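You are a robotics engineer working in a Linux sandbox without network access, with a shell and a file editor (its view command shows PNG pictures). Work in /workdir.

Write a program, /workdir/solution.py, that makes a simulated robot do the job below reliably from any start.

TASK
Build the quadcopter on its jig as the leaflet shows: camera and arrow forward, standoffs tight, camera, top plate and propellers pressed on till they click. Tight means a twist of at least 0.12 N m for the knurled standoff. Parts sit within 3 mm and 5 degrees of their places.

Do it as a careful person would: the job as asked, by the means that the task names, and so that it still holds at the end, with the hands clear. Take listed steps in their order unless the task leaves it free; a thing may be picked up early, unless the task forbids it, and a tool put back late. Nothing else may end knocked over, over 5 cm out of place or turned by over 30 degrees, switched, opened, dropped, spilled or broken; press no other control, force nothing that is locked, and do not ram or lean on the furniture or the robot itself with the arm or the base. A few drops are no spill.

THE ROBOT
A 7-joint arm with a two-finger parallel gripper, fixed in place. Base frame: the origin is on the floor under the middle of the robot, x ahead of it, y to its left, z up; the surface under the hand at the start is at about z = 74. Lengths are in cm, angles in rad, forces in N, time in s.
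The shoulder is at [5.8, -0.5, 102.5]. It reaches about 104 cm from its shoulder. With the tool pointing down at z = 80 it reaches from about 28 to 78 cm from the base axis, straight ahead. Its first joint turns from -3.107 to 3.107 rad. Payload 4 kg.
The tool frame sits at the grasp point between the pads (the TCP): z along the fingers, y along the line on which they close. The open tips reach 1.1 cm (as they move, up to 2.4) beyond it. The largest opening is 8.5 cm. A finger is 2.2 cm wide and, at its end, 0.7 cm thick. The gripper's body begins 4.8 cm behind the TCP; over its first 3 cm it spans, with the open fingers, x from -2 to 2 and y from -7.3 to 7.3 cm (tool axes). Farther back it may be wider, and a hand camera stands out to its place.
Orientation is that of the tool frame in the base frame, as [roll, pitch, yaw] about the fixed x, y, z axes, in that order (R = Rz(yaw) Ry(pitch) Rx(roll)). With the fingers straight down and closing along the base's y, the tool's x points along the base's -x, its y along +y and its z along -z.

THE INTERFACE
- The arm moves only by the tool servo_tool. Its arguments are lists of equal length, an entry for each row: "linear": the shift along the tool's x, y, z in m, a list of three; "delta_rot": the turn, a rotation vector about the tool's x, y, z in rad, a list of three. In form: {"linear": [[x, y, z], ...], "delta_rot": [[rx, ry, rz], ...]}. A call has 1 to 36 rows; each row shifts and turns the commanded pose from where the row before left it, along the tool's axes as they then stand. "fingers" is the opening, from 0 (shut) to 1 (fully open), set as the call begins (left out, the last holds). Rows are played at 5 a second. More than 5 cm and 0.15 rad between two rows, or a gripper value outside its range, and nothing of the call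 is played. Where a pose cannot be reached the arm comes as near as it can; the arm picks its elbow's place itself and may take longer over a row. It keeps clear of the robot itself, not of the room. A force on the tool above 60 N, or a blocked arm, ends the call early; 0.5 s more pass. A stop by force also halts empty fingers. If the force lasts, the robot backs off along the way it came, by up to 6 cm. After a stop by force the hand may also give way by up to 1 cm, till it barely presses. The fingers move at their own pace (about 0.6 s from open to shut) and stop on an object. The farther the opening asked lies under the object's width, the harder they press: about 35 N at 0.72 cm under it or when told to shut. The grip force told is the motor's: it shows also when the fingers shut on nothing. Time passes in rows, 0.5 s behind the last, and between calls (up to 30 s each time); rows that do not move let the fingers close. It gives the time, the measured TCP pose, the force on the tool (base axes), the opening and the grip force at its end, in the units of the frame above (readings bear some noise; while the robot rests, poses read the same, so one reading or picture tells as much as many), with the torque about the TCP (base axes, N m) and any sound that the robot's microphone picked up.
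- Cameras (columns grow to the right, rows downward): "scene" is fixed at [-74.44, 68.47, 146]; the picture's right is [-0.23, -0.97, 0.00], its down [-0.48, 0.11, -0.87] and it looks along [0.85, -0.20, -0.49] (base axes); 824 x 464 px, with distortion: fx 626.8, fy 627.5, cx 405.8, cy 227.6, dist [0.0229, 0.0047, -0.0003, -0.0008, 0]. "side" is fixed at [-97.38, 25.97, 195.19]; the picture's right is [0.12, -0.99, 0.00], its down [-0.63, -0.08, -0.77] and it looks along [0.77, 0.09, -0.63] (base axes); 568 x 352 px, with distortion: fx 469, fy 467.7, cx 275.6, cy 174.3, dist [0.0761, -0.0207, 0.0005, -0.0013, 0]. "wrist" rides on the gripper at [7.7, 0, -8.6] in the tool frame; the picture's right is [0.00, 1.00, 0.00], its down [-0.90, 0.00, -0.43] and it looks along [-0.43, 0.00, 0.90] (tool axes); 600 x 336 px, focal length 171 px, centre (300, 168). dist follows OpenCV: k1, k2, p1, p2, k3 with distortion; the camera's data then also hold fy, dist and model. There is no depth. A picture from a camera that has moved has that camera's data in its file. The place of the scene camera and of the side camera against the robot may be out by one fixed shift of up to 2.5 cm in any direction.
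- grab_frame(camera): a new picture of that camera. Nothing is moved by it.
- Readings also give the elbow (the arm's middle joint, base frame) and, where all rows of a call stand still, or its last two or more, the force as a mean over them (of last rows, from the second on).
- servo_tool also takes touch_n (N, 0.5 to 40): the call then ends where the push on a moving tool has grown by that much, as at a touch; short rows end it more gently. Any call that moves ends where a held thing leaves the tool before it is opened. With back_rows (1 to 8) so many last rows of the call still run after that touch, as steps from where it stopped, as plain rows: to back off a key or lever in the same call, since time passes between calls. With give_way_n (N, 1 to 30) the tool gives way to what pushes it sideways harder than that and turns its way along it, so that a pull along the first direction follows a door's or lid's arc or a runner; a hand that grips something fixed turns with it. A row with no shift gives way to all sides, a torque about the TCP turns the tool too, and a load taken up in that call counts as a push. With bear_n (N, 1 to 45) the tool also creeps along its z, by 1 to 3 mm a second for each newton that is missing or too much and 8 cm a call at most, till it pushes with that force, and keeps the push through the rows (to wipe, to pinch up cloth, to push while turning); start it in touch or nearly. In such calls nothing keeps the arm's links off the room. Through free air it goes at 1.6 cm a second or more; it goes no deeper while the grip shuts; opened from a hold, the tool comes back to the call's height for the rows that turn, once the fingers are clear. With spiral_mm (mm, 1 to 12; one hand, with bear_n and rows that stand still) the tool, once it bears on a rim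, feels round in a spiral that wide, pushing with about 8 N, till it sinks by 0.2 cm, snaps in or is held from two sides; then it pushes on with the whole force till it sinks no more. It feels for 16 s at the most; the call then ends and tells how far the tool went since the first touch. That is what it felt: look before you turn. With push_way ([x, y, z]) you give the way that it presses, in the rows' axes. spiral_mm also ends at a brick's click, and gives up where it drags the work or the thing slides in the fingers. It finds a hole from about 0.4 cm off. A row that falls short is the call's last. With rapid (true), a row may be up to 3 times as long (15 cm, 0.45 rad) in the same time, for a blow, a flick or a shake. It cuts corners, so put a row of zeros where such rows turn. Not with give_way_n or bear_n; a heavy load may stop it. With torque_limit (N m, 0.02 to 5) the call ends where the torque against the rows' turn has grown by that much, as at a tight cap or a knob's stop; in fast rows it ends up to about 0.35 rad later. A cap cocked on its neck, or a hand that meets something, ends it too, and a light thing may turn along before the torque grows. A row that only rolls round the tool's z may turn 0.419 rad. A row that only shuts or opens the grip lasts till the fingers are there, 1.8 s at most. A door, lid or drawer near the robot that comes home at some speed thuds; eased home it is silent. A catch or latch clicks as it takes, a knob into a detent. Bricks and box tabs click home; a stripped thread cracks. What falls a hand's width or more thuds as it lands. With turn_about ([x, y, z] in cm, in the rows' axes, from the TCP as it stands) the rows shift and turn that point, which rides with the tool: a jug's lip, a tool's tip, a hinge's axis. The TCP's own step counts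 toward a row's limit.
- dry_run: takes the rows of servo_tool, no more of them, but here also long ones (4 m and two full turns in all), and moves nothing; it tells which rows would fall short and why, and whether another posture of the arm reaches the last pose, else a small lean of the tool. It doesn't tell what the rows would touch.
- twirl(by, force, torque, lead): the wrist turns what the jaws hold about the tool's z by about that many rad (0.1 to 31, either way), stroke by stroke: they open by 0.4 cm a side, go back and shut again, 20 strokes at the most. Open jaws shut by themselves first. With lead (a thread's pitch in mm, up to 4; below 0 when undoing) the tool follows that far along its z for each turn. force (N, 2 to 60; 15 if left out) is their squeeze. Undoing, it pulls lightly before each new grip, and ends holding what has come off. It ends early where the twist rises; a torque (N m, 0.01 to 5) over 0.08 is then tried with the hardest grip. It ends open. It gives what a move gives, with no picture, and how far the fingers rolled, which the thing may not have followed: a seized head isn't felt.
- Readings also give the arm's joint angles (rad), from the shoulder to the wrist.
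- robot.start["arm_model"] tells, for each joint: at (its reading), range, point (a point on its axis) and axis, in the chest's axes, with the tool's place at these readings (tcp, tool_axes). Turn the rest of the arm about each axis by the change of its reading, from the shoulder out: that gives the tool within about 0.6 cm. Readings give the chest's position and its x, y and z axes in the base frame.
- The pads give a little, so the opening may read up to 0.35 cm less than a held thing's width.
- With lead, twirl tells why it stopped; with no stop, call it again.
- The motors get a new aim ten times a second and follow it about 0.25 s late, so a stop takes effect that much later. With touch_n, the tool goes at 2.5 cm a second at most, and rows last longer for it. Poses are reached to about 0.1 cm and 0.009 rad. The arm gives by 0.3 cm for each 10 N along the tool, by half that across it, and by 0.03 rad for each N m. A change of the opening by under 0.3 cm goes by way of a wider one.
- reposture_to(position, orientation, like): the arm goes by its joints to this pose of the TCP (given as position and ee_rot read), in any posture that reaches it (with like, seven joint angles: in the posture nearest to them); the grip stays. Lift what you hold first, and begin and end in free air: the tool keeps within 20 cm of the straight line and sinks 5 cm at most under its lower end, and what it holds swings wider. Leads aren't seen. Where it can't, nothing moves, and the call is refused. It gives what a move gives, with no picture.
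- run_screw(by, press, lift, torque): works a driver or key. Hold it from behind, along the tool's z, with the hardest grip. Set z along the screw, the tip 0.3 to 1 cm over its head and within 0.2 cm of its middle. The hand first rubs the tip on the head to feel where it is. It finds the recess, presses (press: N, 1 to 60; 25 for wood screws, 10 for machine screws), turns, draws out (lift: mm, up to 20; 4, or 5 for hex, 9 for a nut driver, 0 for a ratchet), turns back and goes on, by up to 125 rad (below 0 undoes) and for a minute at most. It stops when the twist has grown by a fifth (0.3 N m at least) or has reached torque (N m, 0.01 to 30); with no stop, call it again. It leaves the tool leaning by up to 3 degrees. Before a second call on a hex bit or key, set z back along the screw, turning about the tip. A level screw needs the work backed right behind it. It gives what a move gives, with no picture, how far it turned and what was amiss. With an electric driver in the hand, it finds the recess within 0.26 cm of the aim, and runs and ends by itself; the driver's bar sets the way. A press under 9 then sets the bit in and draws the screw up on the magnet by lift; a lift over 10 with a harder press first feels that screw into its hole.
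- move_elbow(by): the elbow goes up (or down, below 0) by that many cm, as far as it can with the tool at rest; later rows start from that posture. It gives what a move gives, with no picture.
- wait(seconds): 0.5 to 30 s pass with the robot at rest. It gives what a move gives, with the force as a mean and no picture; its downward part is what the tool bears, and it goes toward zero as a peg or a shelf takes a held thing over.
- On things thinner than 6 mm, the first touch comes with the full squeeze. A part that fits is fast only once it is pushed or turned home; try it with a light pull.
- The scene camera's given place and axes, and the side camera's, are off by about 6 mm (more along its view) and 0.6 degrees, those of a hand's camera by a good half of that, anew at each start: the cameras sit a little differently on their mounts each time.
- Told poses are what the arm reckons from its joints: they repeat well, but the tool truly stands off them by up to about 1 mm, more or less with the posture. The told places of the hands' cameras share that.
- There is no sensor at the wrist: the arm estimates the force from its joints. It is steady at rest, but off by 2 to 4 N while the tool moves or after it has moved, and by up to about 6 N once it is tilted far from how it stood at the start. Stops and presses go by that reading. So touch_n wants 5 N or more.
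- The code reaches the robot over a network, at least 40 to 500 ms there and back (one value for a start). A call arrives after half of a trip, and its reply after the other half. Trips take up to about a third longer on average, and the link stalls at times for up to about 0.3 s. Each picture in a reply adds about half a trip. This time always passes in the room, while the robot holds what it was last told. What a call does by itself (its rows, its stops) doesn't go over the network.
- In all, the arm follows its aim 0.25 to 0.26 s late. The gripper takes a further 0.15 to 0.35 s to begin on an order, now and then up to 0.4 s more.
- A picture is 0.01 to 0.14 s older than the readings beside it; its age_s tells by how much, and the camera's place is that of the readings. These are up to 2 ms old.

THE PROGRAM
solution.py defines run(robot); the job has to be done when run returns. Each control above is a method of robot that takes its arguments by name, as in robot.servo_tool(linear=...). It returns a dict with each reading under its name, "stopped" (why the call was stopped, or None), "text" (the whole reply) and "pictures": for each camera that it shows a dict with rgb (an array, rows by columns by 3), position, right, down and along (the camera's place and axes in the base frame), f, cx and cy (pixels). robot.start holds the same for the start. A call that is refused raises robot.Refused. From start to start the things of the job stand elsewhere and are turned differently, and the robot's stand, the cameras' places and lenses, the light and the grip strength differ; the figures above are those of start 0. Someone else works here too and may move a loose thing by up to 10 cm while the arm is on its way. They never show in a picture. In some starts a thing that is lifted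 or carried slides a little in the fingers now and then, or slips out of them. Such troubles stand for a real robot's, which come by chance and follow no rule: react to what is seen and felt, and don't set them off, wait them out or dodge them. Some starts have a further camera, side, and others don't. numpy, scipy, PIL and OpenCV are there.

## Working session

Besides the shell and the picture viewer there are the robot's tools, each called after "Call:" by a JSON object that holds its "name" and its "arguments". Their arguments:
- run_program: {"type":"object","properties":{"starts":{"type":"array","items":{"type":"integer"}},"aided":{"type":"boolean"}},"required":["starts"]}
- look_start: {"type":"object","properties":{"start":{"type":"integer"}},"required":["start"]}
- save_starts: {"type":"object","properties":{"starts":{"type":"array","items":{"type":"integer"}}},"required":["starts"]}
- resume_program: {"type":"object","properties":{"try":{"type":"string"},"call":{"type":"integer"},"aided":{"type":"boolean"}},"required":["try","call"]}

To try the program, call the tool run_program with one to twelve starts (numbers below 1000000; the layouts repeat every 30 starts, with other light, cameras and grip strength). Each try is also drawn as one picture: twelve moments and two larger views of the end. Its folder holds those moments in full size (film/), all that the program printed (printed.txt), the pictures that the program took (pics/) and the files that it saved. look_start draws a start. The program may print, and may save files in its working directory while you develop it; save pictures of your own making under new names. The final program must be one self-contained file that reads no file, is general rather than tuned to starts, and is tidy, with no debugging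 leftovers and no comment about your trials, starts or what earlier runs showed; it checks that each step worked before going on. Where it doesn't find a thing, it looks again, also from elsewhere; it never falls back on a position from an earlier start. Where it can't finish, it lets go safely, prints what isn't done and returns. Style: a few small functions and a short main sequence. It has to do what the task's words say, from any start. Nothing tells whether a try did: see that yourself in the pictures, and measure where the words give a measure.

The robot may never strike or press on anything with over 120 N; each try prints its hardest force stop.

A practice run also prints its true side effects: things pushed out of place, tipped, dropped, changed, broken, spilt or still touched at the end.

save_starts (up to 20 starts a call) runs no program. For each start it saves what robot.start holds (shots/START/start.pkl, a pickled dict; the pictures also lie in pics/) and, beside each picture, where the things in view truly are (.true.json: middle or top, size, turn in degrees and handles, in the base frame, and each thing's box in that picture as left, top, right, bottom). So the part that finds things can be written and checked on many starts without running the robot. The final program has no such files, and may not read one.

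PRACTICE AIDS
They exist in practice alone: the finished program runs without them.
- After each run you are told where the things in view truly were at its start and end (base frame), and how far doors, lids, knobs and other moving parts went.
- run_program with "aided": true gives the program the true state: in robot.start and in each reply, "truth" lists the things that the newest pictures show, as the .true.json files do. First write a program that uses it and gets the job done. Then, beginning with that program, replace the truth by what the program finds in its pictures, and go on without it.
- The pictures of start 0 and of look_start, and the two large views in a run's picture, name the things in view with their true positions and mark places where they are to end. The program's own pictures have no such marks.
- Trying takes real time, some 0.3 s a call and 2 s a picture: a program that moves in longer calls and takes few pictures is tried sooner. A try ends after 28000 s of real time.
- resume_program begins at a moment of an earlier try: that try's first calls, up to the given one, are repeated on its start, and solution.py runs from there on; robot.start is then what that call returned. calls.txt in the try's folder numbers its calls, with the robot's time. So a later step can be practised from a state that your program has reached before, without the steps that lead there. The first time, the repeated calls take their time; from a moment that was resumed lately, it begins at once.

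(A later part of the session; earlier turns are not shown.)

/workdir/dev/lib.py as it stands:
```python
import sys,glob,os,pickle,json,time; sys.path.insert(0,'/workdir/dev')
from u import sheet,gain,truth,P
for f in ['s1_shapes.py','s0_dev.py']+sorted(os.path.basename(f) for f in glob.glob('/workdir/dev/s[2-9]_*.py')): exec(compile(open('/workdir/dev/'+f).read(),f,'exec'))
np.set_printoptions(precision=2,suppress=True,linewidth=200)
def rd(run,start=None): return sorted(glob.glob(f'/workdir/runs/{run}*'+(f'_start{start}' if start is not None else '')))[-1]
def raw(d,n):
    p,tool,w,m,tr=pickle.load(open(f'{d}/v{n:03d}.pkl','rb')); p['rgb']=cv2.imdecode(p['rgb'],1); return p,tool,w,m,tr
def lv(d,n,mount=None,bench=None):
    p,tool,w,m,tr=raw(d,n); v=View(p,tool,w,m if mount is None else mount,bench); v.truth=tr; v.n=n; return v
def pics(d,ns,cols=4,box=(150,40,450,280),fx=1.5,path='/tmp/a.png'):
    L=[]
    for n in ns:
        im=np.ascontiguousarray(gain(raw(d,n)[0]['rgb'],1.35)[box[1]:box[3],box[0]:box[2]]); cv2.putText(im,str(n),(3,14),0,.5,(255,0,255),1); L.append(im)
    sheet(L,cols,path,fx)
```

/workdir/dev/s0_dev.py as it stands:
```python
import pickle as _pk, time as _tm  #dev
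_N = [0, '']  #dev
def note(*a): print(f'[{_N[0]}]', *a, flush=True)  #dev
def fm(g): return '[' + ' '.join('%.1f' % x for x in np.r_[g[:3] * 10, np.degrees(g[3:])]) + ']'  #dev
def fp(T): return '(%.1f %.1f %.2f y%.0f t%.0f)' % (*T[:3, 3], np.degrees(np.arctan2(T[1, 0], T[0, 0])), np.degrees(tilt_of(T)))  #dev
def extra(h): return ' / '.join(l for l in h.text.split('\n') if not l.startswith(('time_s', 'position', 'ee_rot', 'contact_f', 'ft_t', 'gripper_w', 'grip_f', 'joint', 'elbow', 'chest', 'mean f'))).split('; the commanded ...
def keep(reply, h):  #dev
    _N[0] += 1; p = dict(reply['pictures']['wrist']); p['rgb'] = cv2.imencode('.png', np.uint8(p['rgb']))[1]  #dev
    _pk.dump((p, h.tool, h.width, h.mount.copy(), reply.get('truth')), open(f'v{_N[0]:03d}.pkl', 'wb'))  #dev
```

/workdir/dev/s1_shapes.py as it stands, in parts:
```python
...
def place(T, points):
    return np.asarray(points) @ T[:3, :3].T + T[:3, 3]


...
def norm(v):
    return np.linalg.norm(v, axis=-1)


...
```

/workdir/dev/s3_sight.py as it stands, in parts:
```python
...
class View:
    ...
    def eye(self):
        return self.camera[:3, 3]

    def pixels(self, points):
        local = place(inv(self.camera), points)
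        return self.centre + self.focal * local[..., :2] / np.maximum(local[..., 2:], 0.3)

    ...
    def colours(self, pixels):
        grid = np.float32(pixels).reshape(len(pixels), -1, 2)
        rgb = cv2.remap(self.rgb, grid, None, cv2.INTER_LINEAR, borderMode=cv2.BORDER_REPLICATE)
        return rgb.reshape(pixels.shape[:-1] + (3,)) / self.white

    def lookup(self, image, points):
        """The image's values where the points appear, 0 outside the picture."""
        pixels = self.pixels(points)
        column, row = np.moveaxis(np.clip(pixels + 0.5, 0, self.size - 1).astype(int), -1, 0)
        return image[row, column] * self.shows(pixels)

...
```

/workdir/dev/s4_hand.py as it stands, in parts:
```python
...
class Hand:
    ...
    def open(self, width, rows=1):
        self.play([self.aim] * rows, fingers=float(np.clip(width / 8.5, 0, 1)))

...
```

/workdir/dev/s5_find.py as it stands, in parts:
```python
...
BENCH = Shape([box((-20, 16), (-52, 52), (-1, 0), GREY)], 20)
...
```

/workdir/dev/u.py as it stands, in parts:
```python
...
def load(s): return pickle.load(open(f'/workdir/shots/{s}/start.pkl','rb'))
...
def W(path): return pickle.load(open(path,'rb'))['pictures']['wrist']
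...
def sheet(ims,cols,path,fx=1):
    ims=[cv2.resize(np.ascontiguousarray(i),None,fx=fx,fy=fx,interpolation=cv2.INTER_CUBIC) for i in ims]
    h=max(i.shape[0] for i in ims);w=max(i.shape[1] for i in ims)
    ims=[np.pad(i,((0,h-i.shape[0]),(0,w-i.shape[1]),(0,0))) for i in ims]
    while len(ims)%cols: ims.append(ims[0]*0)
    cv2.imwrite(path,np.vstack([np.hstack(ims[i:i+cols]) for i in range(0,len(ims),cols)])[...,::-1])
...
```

Call:
{"name": "run_program", "arguments": {"starts": [0,1,2,3,4,5,6,7,8,9,14,19], "aided": true}}

```text
start 0: the program ran to its end; ended at 63 s after 46 calls; force stops 0; side effects: none; picture: runs/010_start0/film.png
truly, at the start (base frame, cm): studded bottom plate middle [68.4, 33.1, 77.7], turned -45.0 degrees; red motor arm middle [35.2, 20.6, 75.2], turned -43.0 degrees; blue motor arm middle [26.8, 53.1, 76.9], turned 77.0 degrees; red motor arm middle [18.3, 78.5, 75.6], turned 56.0 degrees; blue motor arm middle [45.1, 48.5, 76.2], turned 10.0 degrees; clamp plate middle [63.9, 11.3, 76.1], turned 77.0 degrees; blue speed controller board middle [54.5, 21.4, 75.6], turned -45.0 degrees; green flight controller board middle [61.4, 13.1, 75.0], turned -59.0 degrees; knurled standoff middle [22.0, 63.6, 75.6], turned 86.0 degrees; knurled standoff middle [45.5, 75.2, 75.6], turned -13.0 degrees; knurled standoff middle [40.8, 57.5, 75.6], turned 144.0 degrees; knurled standoff middle [24.2, 69.0, 74.7], turned 1.0 degrees; orange nose camera middle [40.7, 26.8, 75.1], turned 58.0 degrees; antenna top plate middle [84.4, 4.6, 74.9], turned 16.0 degrees; red propeller middle [6.7, 56.2, 74.8], turned 70.0 degrees; blue propeller middle [50.7, 33.2, 75.4], turned -11.0 degrees
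truly, at the end (base frame, cm): studded bottom plate middle [68.4, 33.1, 77.7], turned -45.0 degrees; red motor arm middle [35.2, 20.6, 75.2], turned -43.0 degrees; blue motor arm middle [26.8, 53.1, 76.9], turned 77.0 degrees; red motor arm middle [18.3, 78.5, 75.6], turned 56.0 degrees; blue motor arm middle [45.1, 48.5, 76.2], turned 10.0 degrees; clamp plate middle [63.9, 11.3, 76.1], turned 77.0 degrees; blue speed controller board middle [54.5, 21.4, 75.6], turned -45.0 degrees; green flight controller board middle [61.4, 13.1, 75.0], turned -59.0 degrees; knurled standoff middle [22.0, 63.6, 75.6], turned 86.0 degrees; knurled standoff middle [45.5, 75.2, 75.6], turned -13.0 degrees; knurled standoff middle [40.8, 57.5, 75.6], turned 144.0 degrees; knurled standoff middle [24.2, 69.0, 74.7], turned 1.0 degrees; orange nose camera middle [40.7, 26.8, 75.1], turned 58.0 degrees; antenna top plate middle [84.4, 4.6, 74.9], turned 16.0 degrees; red propeller middle [6.7, 56.2, 74.8], turned 70.0 degrees; blue propeller middle [50.7, 33.2, 75.4], turned -11.0 degrees
[1] jig 0.68 (47.4 40.2 74.47 y-135 t0)
[7] calibrated (47.2 40.1 74.00 y-135 t0) [-1.6 -1.5 4.1 -0.3 0.2 -0.0] [np.float64(0.68), np.float64(0.68), np.float64(0.87), np.float64(0.88), np.float64(0.83), np.float64(0.87), np.float64(0.9)]
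[7] [ 0.684  0.667 -0.634  1.785  1.077  0.925  1.25 ]
[22] [ 1.573  0.799 -0.503  0.913  0.356  1.501 -0.194]

start 1: the program ran to its end; ended at 73 s after 46 calls; force stops 0; side effects: none; picture: runs/010_start1/film.png
truly, at the start (base frame, cm): studded bottom plate middle [80.3, 12.8, 77.9], turned 131.0 degrees; red motor arm middle [30.3, 44.3, 77.1], turned 163.0 degrees; blue motor arm middle [35.1, 50.3, 77.1], turned 135.0 degrees; red motor arm middle [35.0, 25.2, 75.6], turned 133.0 degrees; blue motor arm middle [48.2, 33.5, 76.2], turned -163.0 degrees; clamp plate middle [68.6, 2.0, 76.6], turned 167.0 degrees; blue speed controller board middle [58.1, 10.8, 75.6], turned -45.0 degrees; green flight controller board middle [64.2, 4.8, 75.9], turned -32.0 degrees; knurled standoff middle [50.5, 48.5, 75.6], turned -80.0 degrees; knurled standoff middle [35.2, 57.1, 76.1], turned 34.0 degrees; knurled standoff middle [21.2, 64.7, 75.6], turned -20.0 degrees; knurled standoff middle [30.4, 72.6, 75.6], turned -42.0 degrees; orange nose camera middle [53.9, 6.9, 75.1], turned 24.0 degrees; antenna top plate middle [70.1, -5.3, 74.9], turned -1.0 degrees; red propeller middle [9.0, 56.2, 74.8], turned -124.0 degrees; blue propeller middle [45.3, 12.0, 74.9], turned -15.0 degrees
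truly, at the end (base frame, cm): studded bottom plate middle [80.3, 12.8, 77.9], turned 131.0 degrees; red motor arm middle [30.3, 44.3, 77.1], turned 163.0 degrees; blue motor arm middle [35.1, 50.3, 77.1], turned 135.0 degrees; red motor arm middle [35.0, 25.2, 75.6], turned 133.0 degrees; blue motor arm middle [48.2, 33.5, 76.2], turned -163.0 degrees; clamp plate middle [68.6, 2.0, 76.6], turned 167.0 degrees; blue speed controller board middle [58.1, 10.8, 75.6], turned -45.0 degrees; green flight controller board middle [64.2, 4.8, 75.9], turned -32.0 degrees; knurled standoff middle [50.5, 48.5, 75.6], turned -80.0 degrees; knurled standoff middle [35.2, 57.1, 76.1], turned 34.0 degrees; knurled standoff middle [21.2, 64.7, 75.6], turned -20.0 degrees; knurled standoff middle [30.4, 72.6, 75.6], turned -42.0 degrees; orange nose camera middle [53.9, 6.9, 75.1], turned 24.0 degrees; antenna top plate middle [70.1, -5.3, 74.9], turned -1.0 degrees; red propeller middle [9.0, 56.2, 74.8], turned -124.0 degrees; blue propeller middle [45.3, 12.0, 74.9], turned -15.0 degrees
[1] jig 0.58 (50.4 29.9 73.99 y-135 t0)
[7] calibrated (50.7 29.5 73.97 y-135 t0) [3.8 1.0 0.2 0.3 0.3 -0.1] [np.float64(0.6), np.float64(0.64), np.float64(0.84), np.float64(0.85), np.float64(0.76), np.float64(0.8), np.float64(0.82)]
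[7] [ 0.609  0.569 -0.489  1.929  1.028  0.801  1.199]
[22] [ 1.435  0.782 -0.372  0.913  0.264  1.484 -0.14 ]

start 2: the program ran to its end; ended at 78 s after 46 calls; force stops 0; side effects: none; picture: runs/010_start2/film.png
truly, at the start (base frame, cm): studded bottom plate middle [81.8, 23.1, 76.8], turned 151.0 degrees; red motor arm middle [9.7, 73.3, 75.9], turned 162.0 degrees; blue motor arm middle [50.6, 53.0, 76.2], turned -38.0 degrees; red motor arm middle [27.4, 77.5, 76.7], turned 137.0 degrees; blue motor arm middle [47.0, 42.3, 76.2], turned -29.0 degrees; clamp plate middle [52.8, 18.2, 76.3], turned 169.0 degrees; blue speed controller board middle [54.5, 28.5, 75.6], turned -45.0 degrees; green flight controller board middle [59.6, 22.8, 75.6], turned -45.0 degrees; knurled standoff middle [6.8, 61.6, 75.6], turned 50.0 degrees; knurled standoff middle [34.1, 68.8, 76.1], turned 65.0 degrees; knurled standoff middle [41.7, 52.4, 76.2], turned 125.0 degrees; knurled standoff middle [27.8, 52.0, 75.6], turned -83.0 degrees; orange nose camera middle [60.9, 29.9, 75.1], turned -51.0 degrees; antenna top plate middle [75.1, 12.9, 74.9], turned -18.0 degrees; red propeller middle [13.2, 56.8, 74.9], turned -118.0 degrees; blue propeller middle [42.7, 27.7, 75.3], turned 11.0 degrees
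truly, at the end (base frame, cm): studded bottom plate middle [81.8, 23.1, 76.8], turned 151.0 degrees; red motor arm middle [9.7, 73.3, 75.9], turned 162.0 degrees; blue motor arm middle [50.6, 53.0, 76.2], turned -38.0 degrees; red motor arm middle [27.4, 77.5, 76.7], turned 137.0 degrees; blue motor arm middle [47.0, 42.3, 76.2], turned -29.0 degrees; clamp plate middle [52.8, 18.2, 76.3], turned 169.0 degrees; blue speed controller board middle [54.5, 28.5, 75.6], turned -45.0 degrees; green flight controller board middle [59.6, 22.8, 75.6], turned -45.0 degrees; knurled standoff middle [6.8, 61.6, 75.6], turned 50.0 degrees; knurled standoff middle [34.1, 68.8, 76.1], turned 65.0 degrees; knurled standoff middle [41.7, 52.4, 76.2], turned 125.0 degrees; knurled standoff middle [27.8, 52.0, 75.6], turned -83.0 degrees; orange nose camera middle [60.9, 29.9, 75.1], turned -51.0 degrees; antenna top plate middle [75.1, 12.9, 74.9], turned -18.0 degrees; red propeller middle [13.2, 56.8, 74.9], turned -118.0 degrees; blue propeller middle [42.7, 27.7, 75.3], turned 11.0 degrees
[1] jig 0.6 (47.4 46.9 74.49 y-135 t0)
[7] calibrated (47.2 47.0 74.01 y-135 t0) [-3.6 0.6 5.7 0.2 0.1 0.0] [np.float64(0.59), np.float64(0.67), np.float64(0.82), np.float64(0.81), np.float64(0.69), np.float64(0.83), np.float64(0.83)]
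[7] [ 0.764  0.745 -0.623  1.625  1.066  0.967  1.344]
[22] [ 1.656  0.801 -0.497  0.909  0.356  1.503 -0.194]

start 3: the program ran to its end; ended at 67 s after 46 calls; force stops 0; side effects: none; picture: runs/010_start3/film.png
truly, at the start (base frame, cm): studded bottom plate middle [68.1, 14.6, 77.6], turned 57.0 degrees; red motor arm middle [56.9, 29.4, 76.2], turned -150.0 degrees; blue motor arm middle [20.8, 71.3, 75.6], turned -75.0 degrees; red motor arm middle [44.1, 32.8, 76.2], turned 87.0 degrees; blue motor arm middle [39.2, 70.5, 75.6], turned 143.0 degrees; clamp plate middle [78.6, 7.9, 75.4], turned -44.0 degrees; blue speed controller board middle [60.9, 13.7, 75.6], turned -41.0 degrees; green flight controller board middle [66.4, 8.4, 75.6], turned -44.0 degrees; knurled standoff middle [23.8, 42.5, 75.6], turned 36.0 degrees; knurled standoff middle [18.3, 47.5, 75.6], turned 38.0 degrees; knurled standoff middle [31.9, 61.2, 75.6], turned 130.0 degrees; knurled standoff middle [46.7, 45.9, 75.6], turned 163.0 degrees; orange nose camera middle [92.1, 12.8, 75.1], turned -66.0 degrees; antenna top plate middle [73.5, -6.0, 74.9], turned -159.0 degrees; red propeller middle [12.0, 56.9, 74.8], turned 57.0 degrees; blue propeller middle [46.7, 14.1, 75.9], turned -45.0 degrees
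truly, at the end (base frame, cm): studded bottom plate middle [68.1, 14.6, 77.6], turned 57.0 degrees; red motor arm middle [56.9, 29.4, 76.2], turned -150.0 degrees; blue motor arm middle [20.8, 71.3, 75.6], turned -75.0 degrees; red motor arm middle [44.1, 32.8, 76.2], turned 87.0 degrees; blue motor arm middle [39.2, 70.5, 75.6], turned 143.0 degrees; clamp plate middle [78.6, 7.9, 75.4], turned -44.0 degrees; blue speed controller board middle [60.9, 13.7, 75.6], turned -41.0 degrees; green flight controller board middle [66.4, 8.4, 75.6], turned -44.0 degrees; knurled standoff middle [23.8, 42.5, 75.6], turned 36.0 degrees; knurled standoff middle [18.3, 47.5, 75.6], turned 38.0 degrees; knurled standoff middle [31.9, 61.2, 75.6], turned 130.0 degrees; knurled standoff middle [46.7, 45.9, 75.6], turned 163.0 degrees; orange nose camera middle [92.1, 12.8, 75.1], turned -66.0 degrees; antenna top plate middle [73.5, -6.0, 74.9], turned -159.0 degrees; red propeller middle [12.0, 56.9, 74.8], turned 57.0 degrees; blue propeller middle [46.7, 14.1, 75.9], turned -45.0 degrees
[1] jig 0.64 (54.3 33.0 74.46 y-135 t0)
[7] calibrated (54.4 33.1 74.01 y-135 t0) [0.2 -2.5 5.8 0.2 -0.3 0.2] [np.float64(0.64), np.float64(0.71), np.float64(0.88), np.float64(0.83), np.float64(0.8), np.float64(0.83), np.float64(0.89)]
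[7] [ 0.546  0.661 -0.578  1.768  1.052  0.897  1.274]
[22] [ 1.408  0.794 -0.468  0.915  0.328  1.491 -0.175]

start 4: the program ran to its end; ended at 76 s after 46 calls; force stops 0; side effects: none; picture: runs/010_start4/film.png
truly, at the start (base frame, cm): studded bottom plate middle [39.5, -32.5, 77.7], turned -7.0 degrees; red motor arm middle [52.4, -10.3, 76.2], turned 179.0 degrees; blue motor arm middle [50.3, -20.3, 76.2], turned -21.0 degrees; red motor arm middle [38.1, 23.5, 75.6], turned 89.0 degrees; blue motor arm middle [57.8, 11.5, 77.1], turned -78.0 degrees; clamp plate middle [45.4, -65.1, 75.3], turned -127.0 degrees; blue speed controller board middle [43.7, -33.1, 76.1], turned -90.0 degrees; green flight controller board middle [52.0, -34.8, 74.4], turned -112.0 degrees; knurled standoff middle [53.8, 27.4, 75.6], turned 165.0 degrees; knurled standoff middle [36.6, 10.9, 75.6], turned 41.0 degrees; knurled standoff middle [73.2, 16.8, 75.6], turned 59.0 degrees; knurled standoff middle [46.4, 32.0, 75.6], turned -121.0 degrees; orange nose camera middle [37.1, -49.7, 75.1], turned 157.0 degrees; antenna top plate middle [50.7, -61.1, 74.9], turned -134.0 degrees; red propeller middle [37.9, -7.5, 74.8], turned 95.0 degrees; blue propeller middle [33.0, -23.0, 75.9], turned -90.0 degrees
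truly, at the end (base frame, cm): studded bottom plate middle [39.5, -32.5, 77.7], turned -7.0 degrees; red motor arm middle [52.4, -10.3, 76.2], turned 179.0 degrees; blue motor arm middle [50.3, -20.3, 76.2], turned -21.0 degrees; red motor arm middle [38.1, 23.5, 75.6], turned 89.0 degrees; blue motor arm middle [57.8, 11.5, 77.1], turned -78.0 degrees; clamp plate middle [45.4, -65.1, 75.3], turned -127.0 degrees; blue speed controller board middle [43.7, -33.1, 76.1], turned -90.0 degrees; green flight controller board middle [52.0, -34.8, 74.4], turned -112.0 degrees; knurled standoff middle [53.8, 27.4, 75.6], turned 165.0 degrees; knurled standoff middle [36.6, 10.9, 75.6], turned 41.0 degrees; knurled standoff middle [73.2, 16.8, 75.6], turned 59.0 degrees; knurled standoff middle [46.4, 32.0, 75.6], turned -121.0 degrees; orange nose camera middle [37.1, -49.7, 75.1], turned 157.0 degrees; antenna top plate middle [50.7, -61.1, 74.9], turned -134.0 degrees; red propeller middle [37.9, -7.5, 74.8], turned 95.0 degrees; blue propeller middle [33.0, -23.0, 75.9], turned -90.0 degrees
[1] jig 0.73 (51.6 -14.7 73.69 y180 t0)
[7] calibrated (51.8 -15.0 74.02 y180 t0) [1.5 1.7 -2.2 0.1 0.3 -0.1] [np.float64(0.73), np.float64(0.59), np.float64(0.83), np.float64(0.83), np.float64(0.79), np.float64(0.79), np.float64(0.84)]
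[7] [ 0.014  0.44  -0.117  2.112  0.901  0.6    1.211]
[22] [ 0.667  0.749 -0.037  0.93   0.028  1.463 -0.016]

start 5: the program ran to its end; ended at 71 s after 46 calls; force stops 0; side effects: none; picture: runs/010_start5/film.png
truly, at the start (base frame, cm): studded bottom plate middle [78.6, 22.8, 77.4], turned 159.0 degrees; red motor arm middle [28.2, 50.2, 77.1], turned -52.0 degrees; blue motor arm middle [30.1, 60.7, 77.3], turned 147.0 degrees; red motor arm middle [41.5, 47.8, 75.6], turned -134.0 degrees; blue motor arm middle [36.7, 66.6, 77.1], turned -67.0 degrees; clamp plate middle [70.4, 9.6, 75.8], turned -80.0 degrees; blue speed controller board middle [58.7, 17.9, 75.6], turned -47.0 degrees; green flight controller board middle [65.9, 10.4, 74.8], turned -41.0 degrees; knurled standoff middle [19.5, 48.1, 75.6], turned 70.0 degrees; knurled standoff middle [11.3, 60.4, 75.6], turned -47.0 degrees; knurled standoff middle [11.3, 46.9, 75.6], turned 80.0 degrees; knurled standoff middle [46.2, 58.2, 75.6], turned 3.0 degrees; orange nose camera middle [44.0, 24.3, 75.1], turned 142.0 degrees; antenna top plate middle [66.5, 0.2, 74.9], turned -28.0 degrees; red propeller middle [30.1, 38.3, 74.8], turned 147.0 degrees; blue propeller middle [40.6, 14.0, 74.8], turned -31.0 degrees
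truly, at the end (base frame, cm): studded bottom plate middle [78.6, 22.8, 77.4], turned 159.0 degrees; red motor arm middle [28.2, 50.2, 77.1], turned -52.0 degrees; blue motor arm middle [30.1, 60.7, 77.3], turned 147.0 degrees; red motor arm middle [41.5, 47.8, 75.6], turned -134.0 degrees; blue motor arm middle [36.7, 66.6, 77.1], turned -67.0 degrees; clamp plate middle [70.4, 9.6, 75.8], turned -80.0 degrees; blue speed controller board middle [58.7, 17.9, 75.6], turned -47.0 degrees; green flight controller board middle [65.9, 10.4, 74.8], turned -41.0 degrees; knurled standoff middle [19.5, 48.1, 75.6], turned 70.0 degrees; knurled standoff middle [11.3, 60.4, 75.6], turned -47.0 degrees; knurled standoff middle [11.3, 46.9, 75.6], turned 80.0 degrees; knurled standoff middle [46.2, 58.2, 75.6], turned 3.0 degrees; orange nose camera middle [44.0, 24.3, 75.1], turned 142.0 degrees; antenna top plate middle [66.5, 0.2, 74.9], turned -28.0 degrees; red propeller middle [30.1, 38.3, 74.8], turned 147.0 degrees; blue propeller middle [40.6, 14.0, 74.8], turned -31.0 degrees
[1] jig 0.76 (50.4 36.3 74.37 y-135 t0)
[7] calibrated (50.7 36.6 74.02 y-135 t0) [-1.1 -4.6 2.7 0.0 -0.1 0.0] [np.float64(0.76), np.float64(0.68), np.float64(0.89), np.float64(0.95), np.float64(0.8), np.float64(0.9), np.float64(0.88)]
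[7] [ 0.649  0.637 -0.546  1.803  1.035  0.869  1.265]
[22] [ 1.517  0.791 -0.424  0.908  0.298  1.496 -0.159]

start 6: the program ran to its end; ended at 64 s after 46 calls; force stops 0; side effects: none; picture: runs/010_start6/film.png
truly, at the start (base frame, cm): studded bottom plate middle [83.9, 6.4, 76.4], turned 121.0 degrees; red motor arm middle [45.1, 35.2, 76.2], turned -84.0 degrees; blue motor arm middle [58.4, 41.6, 76.2], turned 84.0 degrees; red motor arm middle [32.9, 55.3, 76.1], turned -145.0 degrees; blue motor arm middle [38.4, 66.4, 76.9], turned -64.0 degrees; clamp plate middle [70.1, -6.6, 76.2], turned 2.0 degrees; blue speed controller board middle [57.3, 17.3, 75.6], turned -42.0 degrees; green flight controller board middle [62.6, 12.2, 75.6], turned -47.0 degrees; knurled standoff middle [23.5, 77.0, 75.6], turned 160.0 degrees; knurled standoff middle [9.8, 54.0, 75.6], turned 91.0 degrees; knurled standoff middle [48.5, 59.5, 75.6], turned 33.0 degrees; knurled standoff middle [29.4, 36.4, 75.6], turned -56.0 degrees; orange nose camera middle [57.5, 4.7, 75.1], turned -71.0 degrees; antenna top plate middle [74.1, -8.6, 74.9], turned -86.0 degrees; red propeller middle [22.2, 46.7, 75.2], turned 163.0 degrees; blue propeller middle [46.7, 10.9, 74.8], turned 129.0 degrees
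truly, at the end (base frame, cm): studded bottom plate middle [83.9, 6.4, 76.4], turned 121.0 degrees; red motor arm middle [45.1, 35.2, 76.2], turned -84.0 degrees; blue motor arm middle [58.4, 41.6, 76.2], turned 84.0 degrees; red motor arm middle [32.9, 55.3, 76.1], turned -145.0 degrees; blue motor arm middle [38.4, 66.4, 76.9], turned -64.0 degrees; clamp plate middle [70.1, -6.6, 76.2], turned 2.0 degrees; blue speed controller board middle [57.3, 17.3, 75.6], turned -42.0 degrees; green flight controller board middle [62.6, 12.2, 75.6], turned -47.0 degrees; knurled standoff middle [23.5, 77.0, 75.6], turned 160.0 degrees; knurled standoff middle [9.8, 54.0, 75.6], turned 91.0 degrees; knurled standoff middle [48.5, 59.5, 75.6], turned 33.0 degrees; knurled standoff middle [29.4, 36.4, 75.6], turned -56.0 degrees; orange nose camera middle [57.5, 4.7, 75.1], turned -71.0 degrees; antenna top plate middle [74.1, -8.6, 74.9], turned -86.0 degrees; red propeller middle [22.2, 46.7, 75.2], turned 163.0 degrees; blue propeller middle [46.7, 10.9, 74.8], turned 129.0 degrees
[1] jig 0.51 (50.1 36.8 73.78 y-135 t0)
[7] calibrated (50.8 36.8 73.97 y-135 t0) [-0.4 -1.5 -4.4 0.3 0.2 0.4] [np.float64(0.51), np.float64(0.56), np.float64(0.74), np.float64(0.77), np.float64(0.61), np.float64(0.72), np.float64(0.77)]
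[7] [ 0.656  0.656 -0.56   1.808  1.07   0.874  1.234]
[22] [ 1.511  0.794 -0.443  0.901  0.312  1.499 -0.164]

start 7: the program ran to its end; ended at 79 s after 46 calls; force stops 0; side effects: none; picture: runs/010_start7/film.png
truly, at the start (base frame, cm): studded bottom plate middle [46.9, 32.6, 77.7], turned -170.0 degrees; red motor arm middle [27.7, 65.4, 77.3], turned -41.0 degrees; blue motor arm middle [14.8, 83.9, 75.6], turned -140.0 degrees; red motor arm middle [22.3, 59.9, 77.3], turned -52.0 degrees; blue motor arm middle [29.7, 70.9, 77.1], turned 136.0 degrees; clamp plate middle [49.8, 50.1, 75.7], turned -47.0 degrees; blue speed controller board middle [46.7, 27.8, 75.8], turned -44.0 degrees; green flight controller board middle [60.0, 23.6, 74.4], turned -57.0 degrees; knurled standoff middle [15.9, 38.2, 75.6], turned -6.0 degrees; knurled standoff middle [31.3, 78.2, 75.6], turned -49.0 degrees; knurled standoff middle [1.4, 61.5, 75.6], turned -154.0 degrees; knurled standoff middle [36.2, 75.8, 75.6], turned -96.0 degrees; orange nose camera middle [53.5, 14.4, 75.1], turned -128.0 degrees; antenna top plate middle [63.8, 5.1, 74.9], turned 10.0 degrees; red propeller middle [9.2, 59.7, 74.8], turned -39.0 degrees; blue propeller middle [32.7, 50.3, 75.4], turned 40.0 degrees
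truly, at the end (base frame, cm): studded bottom plate middle [46.9, 32.6, 77.7], turned -170.0 degrees; red motor arm middle [27.7, 65.4, 77.3], turned -41.0 degrees; blue motor arm middle [14.8, 83.9, 75.6], turned -140.0 degrees; red motor arm middle [22.3, 59.9, 77.3], turned -52.0 degrees; blue motor arm middle [29.7, 70.9, 77.1], turned 136.0 degrees; clamp plate middle [49.8, 50.1, 75.7], turned -47.0 degrees; blue speed controller board middle [46.7, 27.8, 75.8], turned -44.0 degrees; green flight controller board middle [60.0, 23.6, 74.4], turned -57.0 degrees; knurled standoff middle [15.9, 38.2, 75.6], turned -6.0 degrees; knurled standoff middle [31.3, 78.2, 75.6], turned -49.0 degrees; knurled standoff middle [1.4, 61.5, 75.6], turned -154.0 degrees; knurled standoff middle [36.2, 75.8, 75.6], turned -96.0 degrees; orange nose camera middle [53.5, 14.4, 75.1], turned -128.0 degrees; antenna top plate middle [63.8, 5.1, 74.9], turned 10.0 degrees; red propeller middle [9.2, 59.7, 74.8], turned -39.0 degrees; blue propeller middle [32.7, 50.3, 75.4], turned 40.0 degrees
[1] jig 0.7 (40.2 47.0 74.39 y-135 t1)
[7] calibrated (40.2 47.2 73.97 y-135 t0) [-4.2 -2.2 2.6 0.1 0.3 -0.1] [np.float64(0.76), np.float64(0.82), np.float64(0.89), np.float64(0.94), np.float64(0.85), np.float64(0.91), np.float64(0.91)]
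[7] [ 0.892  0.658 -0.567  1.773  1.044  0.892  1.283]
[22] [ 1.752  0.794 -0.466  0.913  0.325  1.491 -0.173]

start 8: the program ran to its end; ended at 58 s after 46 calls; force stops 0; side effects: none; picture: runs/010_start8/film.png
truly, at the start (base frame, cm): studded bottom plate middle [52.8, -11.6, 76.7], turned 5.0 degrees; red motor arm middle [44.2, 8.5, 76.2], turned -141.0 degrees; blue motor arm middle [44.2, 27.0, 77.2], turned 105.0 degrees; red motor arm middle [57.5, 52.6, 75.6], turned 28.0 degrees; blue motor arm middle [66.9, 32.2, 75.8], turned 94.0 degrees; clamp plate middle [43.4, -34.9, 76.6], turned 51.0 degrees; blue speed controller board middle [43.4, -13.1, 75.6], turned -92.0 degrees; green flight controller board middle [43.7, -21.0, 75.6], turned -92.0 degrees; knurled standoff middle [34.9, 38.0, 75.6], turned 176.0 degrees; knurled standoff middle [36.7, 23.8, 75.6], turned -53.0 degrees; knurled standoff middle [43.7, 51.4, 75.6], turned 138.0 degrees; knurled standoff middle [54.1, 30.8, 76.1], turned 147.0 degrees; orange nose camera middle [69.4, -27.7, 75.1], turned 42.0 degrees; antenna top plate middle [41.0, -34.6, 74.9], turned -122.0 degrees; red propeller middle [39.6, 41.8, 74.8], turned -176.0 degrees; blue propeller middle [34.1, 9.9, 75.3], turned -98.0 degrees
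truly, at the end (base frame, cm): studded bottom plate middle [52.8, -11.6, 76.7], turned 5.0 degrees; red motor arm middle [44.2, 8.5, 76.2], turned -141.0 degrees; blue motor arm middle [44.2, 27.0, 77.2], turned 105.0 degrees; red motor arm middle [57.5, 52.6, 75.6], turned 28.0 degrees; blue motor arm middle [66.9, 32.2, 75.8], turned 94.0 degrees; clamp plate middle [43.4, -34.9, 76.6], turned 51.0 degrees; blue speed controller board middle [43.4, -13.1, 75.6], turned -92.0 degrees; green flight controller board middle [43.7, -21.0, 75.6], turned -92.0 degrees; knurled standoff middle [34.9, 38.0, 75.6], turned 176.0 degrees; knurled standoff middle [36.7, 23.8, 75.6], turned -53.0 degrees; knurled standoff middle [43.7, 51.4, 75.6], turned 138.0 degrees; knurled standoff middle [54.1, 30.8, 76.1], turned 147.0 degrees; orange nose camera middle [69.4, -27.7, 75.1], turned 42.0 degrees; antenna top plate middle [41.0, -34.6, 74.9], turned -122.0 degrees; red propeller middle [39.6, 41.8, 74.8], turned -176.0 degrees; blue propeller middle [34.1, 9.9, 75.3], turned -98.0 degrees
[1] jig 0.57 (51.9 5.2 73.73 y-180 t0)
[7] calibrated (51.8 5.0 73.95 y180 t0) [2.5 0.0 -1.2 -0.0 -0.2 0.6] [np.float64(0.55), np.float64(0.58), np.float64(0.77), np.float64(0.79), np.float64(0.64), np.float64(0.82), np.float64(0.73)]
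[7] [ 0.314  0.433 -0.312  2.154  1.005  0.668  1.08 ]
[22] [ 1.012  0.763 -0.227  0.923  0.161  1.47  -0.084]

start 9: the program ran to its end; ended at 64 s after 46 calls; force stops 0; side effects: none; picture: runs/010_start9/film.png
truly, at the start (base frame, cm): studded bottom plate middle [63.0, 16.2, 76.7], turned 72.0 degrees; red motor arm middle [25.3, 72.8, 75.6], turned 113.0 degrees; blue motor arm middle [53.2, 37.6, 76.2], turned 151.0 degrees; red motor arm middle [26.8, 54.2, 76.9], turned -76.0 degrees; blue motor arm middle [34.8, 59.3, 77.1], turned -35.0 degrees; clamp plate middle [84.8, 12.8, 75.4], turned -74.0 degrees; blue speed controller board middle [54.3, 14.0, 75.6], turned -41.0 degrees; green flight controller board middle [59.8, 8.7, 75.6], turned -41.0 degrees; knurled standoff middle [15.6, 72.6, 75.6], turned -159.0 degrees; knurled standoff middle [26.8, 32.7, 75.6], turned -53.0 degrees; knurled standoff middle [40.7, 69.2, 75.6], turned 33.0 degrees; knurled standoff middle [29.3, 42.0, 75.6], turned 21.0 degrees; orange nose camera middle [64.6, -6.6, 75.1], turned -53.0 degrees; antenna top plate middle [71.9, 2.4, 74.9], turned 59.0 degrees; red propeller middle [6.4, 58.8, 74.8], turned 36.0 degrees; blue propeller middle [36.8, 17.2, 75.4], turned -33.0 degrees
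truly, at the end (base frame, cm): studded bottom plate middle [63.0, 16.2, 76.7], turned 72.0 degrees; red motor arm middle [25.3, 72.8, 75.6], turned 113.0 degrees; blue motor arm middle [53.2, 37.6, 76.2], turned 151.0 degrees; red motor arm middle [26.8, 54.2, 76.9], turned -76.0 degrees; blue motor arm middle [34.8, 59.3, 77.1], turned -35.0 degrees; clamp plate middle [84.8, 12.8, 75.4], turned -74.0 degrees; blue speed controller board middle [54.3, 14.0, 75.6], turned -41.0 degrees; green flight controller board middle [59.8, 8.7, 75.6], turned -41.0 degrees; knurled standoff middle [15.6, 72.6, 75.6], turned -159.0 degrees; knurled standoff middle [26.8, 32.7, 75.6], turned -53.0 degrees; knurled standoff middle [40.7, 69.2, 75.6], turned 33.0 degrees; knurled standoff middle [29.3, 42.0, 75.6], turned 21.0 degrees; orange nose camera middle [64.6, -6.6, 75.1], turned -53.0 degrees; antenna top plate middle [71.9, 2.4, 74.9], turned 59.0 degrees; red propeller middle [6.4, 58.8, 74.8], turned 36.0 degrees; blue propeller middle [36.8, 17.2, 75.4], turned -33.0 degrees
[1] jig 0.73 (47.5 33.4 73.82 y-135 t0)
[7] calibrated (47.3 33.1 74.04 y-135 t0) [-0.1 1.5 -2.1 -0.2 0.3 -0.0] [np.float64(0.73), np.float64(0.66), np.float64(0.89), np.float64(0.91), np.float64(0.74), np.float64(0.84), np.float64(0.82)]
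[7] [ 1.028  0.51  -0.021  1.957  0.773  0.607  1.4  ]
[22] [ 1.714  0.749  0.094  0.929 -0.059  1.468  0.033]

start 14: the program ran to its end; ended at 72 s after 46 calls; force stops 0; side effects: none; picture: runs/010_start14/film.png
truly, at the start (base frame, cm): studded bottom plate middle [48.2, -22.4, 76.7], turned -146.0 degrees; red motor arm middle [51.9, 5.6, 76.2], turned 145.0 degrees; blue motor arm middle [51.5, -13.4, 75.8], turned 0.0 degrees; red motor arm middle [44.3, 28.7, 76.1], turned 7.0 degrees; blue motor arm middle [50.4, 18.1, 75.2], turned -175.0 degrees; clamp plate middle [61.7, -32.2, 76.3], turned 92.0 degrees; blue speed controller board middle [43.8, -18.3, 75.6], turned -88.0 degrees; green flight controller board middle [43.6, -25.9, 75.6], turned -88.0 degrees; knurled standoff middle [34.4, 44.9, 75.6], turned 163.0 degrees; knurled standoff middle [43.4, 50.2, 75.6], turned 98.0 degrees; knurled standoff middle [62.7, 37.9, 75.6], turned 133.0 degrees; knurled standoff middle [69.9, 39.9, 75.6], turned -17.0 degrees; orange nose camera middle [49.0, -42.4, 75.1], turned 65.0 degrees; antenna top plate middle [62.7, -45.1, 74.9], turned 1.0 degrees; red propeller middle [31.2, 11.8, 75.1], turned 87.0 degrees; blue propeller middle [33.4, 2.9, 75.3], turned 176.0 degrees
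truly, at the end (base frame, cm): studded bottom plate middle [48.2, -22.4, 76.7], turned -146.0 degrees; red motor arm middle [51.9, 5.6, 76.2], turned 145.0 degrees; blue motor arm middle [51.5, -13.4, 75.8], turned 0.0 degrees; red motor arm middle [44.3, 28.7, 76.1], turned 7.0 degrees; blue motor arm middle [50.4, 18.1, 75.2], turned -175.0 degrees; clamp plate middle [61.7, -32.2, 76.3], turned 92.0 degrees; blue speed controller board middle [43.8, -18.3, 75.6], turned -88.0 degrees; green flight controller board middle [43.6, -25.9, 75.6], turned -88.0 degrees; knurled standoff middle [34.4, 44.9, 75.6], turned 163.0 degrees; knurled standoff middle [43.4, 50.2, 75.6], turned 98.0 degrees; knurled standoff middle [62.7, 37.9, 75.6], turned 133.0 degrees; knurled standoff middle [69.9, 39.9, 75.6], turned -17.0 degrees; orange nose camera middle [49.0, -42.4, 75.1], turned 65.0 degrees; antenna top plate middle [62.7, -45.1, 74.9], turned 1.0 degrees; red propeller middle [31.2, 11.8, 75.1], turned 87.0 degrees; blue propeller middle [33.4, 2.9, 75.3], turned 176.0 degrees
[1] jig 0.65 (51.8 0.4 74.45 y-180 t0)
[7] calibrated (51.7 -0.1 73.99 y-180 t0) [2.1 -0.1 5.7 -0.0 0.1 0.3] [np.float64(0.67), np.float64(0.67), np.float64(0.88), np.float64(0.92), np.float64(0.83), np.float64(0.89), np.float64(0.9)]
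[7] [ 0.241  0.408 -0.276  2.154  0.958  0.667  1.124]
[22] [ 0.922  0.759 -0.188  0.923  0.133  1.468 -0.073]

start 19: the program ran to its end; ended at 60 s after 46 calls; force stops 0; side effects: none; picture: runs/010_start19/film.png
truly, at the start (base frame, cm): studded bottom plate middle [48.5, -25.7, 76.7], turned -29.0 degrees; red motor arm middle [42.4, 23.4, 76.1], turned 176.0 degrees; blue motor arm middle [57.2, 37.1, 75.8], turned -5.0 degrees; red motor arm middle [55.5, -8.2, 76.2], turned -101.0 degrees; blue motor arm middle [56.4, 21.1, 77.1], turned 97.0 degrees; clamp plate middle [64.3, -34.3, 75.4], turned -56.0 degrees; blue speed controller board middle [44.4, -23.2, 75.8], turned -89.0 degrees; green flight controller board middle [43.1, -30.0, 75.6], turned -93.0 degrees; knurled standoff middle [43.3, 10.6, 75.6], turned 35.0 degrees; knurled standoff middle [66.4, 12.8, 75.6], turned 117.0 degrees; knurled standoff middle [57.9, 49.4, 75.6], turned 79.0 degrees; knurled standoff middle [30.8, 31.9, 75.6], turned 104.0 degrees; orange nose camera middle [63.4, -23.1, 75.1], turned -61.0 degrees; antenna top plate middle [74.9, -36.5, 74.9], turned 173.0 degrees; red propeller middle [41.5, -2.9, 75.4], turned 127.0 degrees; blue propeller middle [33.0, -13.0, 75.9], turned -90.0 degrees
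truly, at the end (base frame, cm): studded bottom plate middle [48.5, -25.7, 76.7], turned -29.0 degrees; red motor arm middle [42.4, 23.4, 76.1], turned 176.0 degrees; blue motor arm middle [57.2, 37.1, 75.8], turned -5.0 degrees; red motor arm middle [55.5, -8.2, 76.2], turned -101.0 degrees; blue motor arm middle [56.4, 21.1, 77.1], turned 97.0 degrees; clamp plate middle [64.3, -34.3, 75.4], turned -56.0 degrees; blue speed controller board middle [44.4, -23.2, 75.8], turned -89.0 degrees; green flight controller board middle [43.1, -30.0, 75.6], turned -93.0 degrees; knurled standoff middle [43.3, 10.6, 75.6], turned 35.0 degrees; knurled standoff middle [66.4, 12.8, 75.6], turned 117.0 degrees; knurled standoff middle [57.9, 49.4, 75.6], turned 79.0 degrees; knurled standoff middle [30.8, 31.9, 75.6], turned 104.0 degrees; orange nose camera middle [63.4, -23.1, 75.1], turned -61.0 degrees; antenna top plate middle [74.9, -36.5, 74.9], turned 173.0 degrees; red propeller middle [41.5, -2.9, 75.4], turned 127.0 degrees; blue propeller middle [33.0, -13.0, 75.9], turned -90.0 degrees
[1] jig 0.57 (51.7 -4.9 73.86 y-180 t0)
[7] calibrated (51.8 -4.9 74.00 y-180 t0) [0.2 -2.6 -2.3 -0.2 0.0 0.1] [np.float64(0.58), np.float64(0.54), np.float64(0.77), np.float64(0.81), np.float64(0.6), np.float64(0.83), np.float64(0.78)]
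[7] [ 0.157  0.415 -0.232  2.162  0.969  0.635  1.114]
[22] [ 0.831  0.761 -0.141  0.916  0.098  1.475 -0.051]
```

```bash
cd /workdir; for d in runs/010_*; do echo $d $(stat -c %y $d/v001.pkl | cut -c12-19) $(stat -c %y $d/v022.pkl | cut -c12-19); done
```

```text
runs/010_start0 19:06:34 19:07:44
runs/010_start1 19:06:36 19:07:54
runs/010_start14 19:07:33 19:08:42
runs/010_start19 19:07:28 19:08:30
runs/010_start2 19:06:57 19:08:17
runs/010_start3 19:07:33 19:08:39
runs/010_start4 19:06:35 19:07:53
runs/010_start5 19:06:34 19:07:49
runs/010_start6 19:07:04 19:08:12
runs/010_start7 19:07:03 19:08:20
runs/010_start8 19:07:02 19:08:07
runs/010_start9 19:07:33 19:08:36
```

```bash
cd /workdir/dev
cat > t.py <<'E'
from lib import *
import warnings; warnings.simplefilter('ignore')
L=[]
for s in(0,1,2,3,4,5,6,7,8,9,14,19):
    d=rd('010',s); J,m=pickle.load(open(d+'/jig.pkl','rb')); V=[lv(d,n,m,(BENCH,J)) for n in range(8,23)]
    c=.25; x,y=np.meshgrid(np.arange(-50,35,c),np.arange(-78,78,c),indexing='ij'); G=place(J,np.dstack([x,y,0*x+.3]))
    acc=np.zeros(x.shape+(3,)); W=np.zeros(x.shape)
    for v in V:
        w=v.lookup(v.open,G)/(norm(G-v.eye)/(v.eye[2]-74))**24; acc+=v.colours(v.pixels(G))*w[...,None]; W+=w
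    im=np.uint8(np.clip(acc/(W[...,None]+1e-30)*170,0,255))
    for k in range(-70,71,10):
        for j in range(-40,31,10): cv2.circle(im,(int((k+78)/c),int((j+50)/c)),1,(255,0,255),-1)
    cv2.putText(im,str(s),(3,16),0,.6,(255,0,0),2); L.append(im)
sheet(L,3,'/tmp/a.png')
E
python3 t.py
```

```text
(no output)
```

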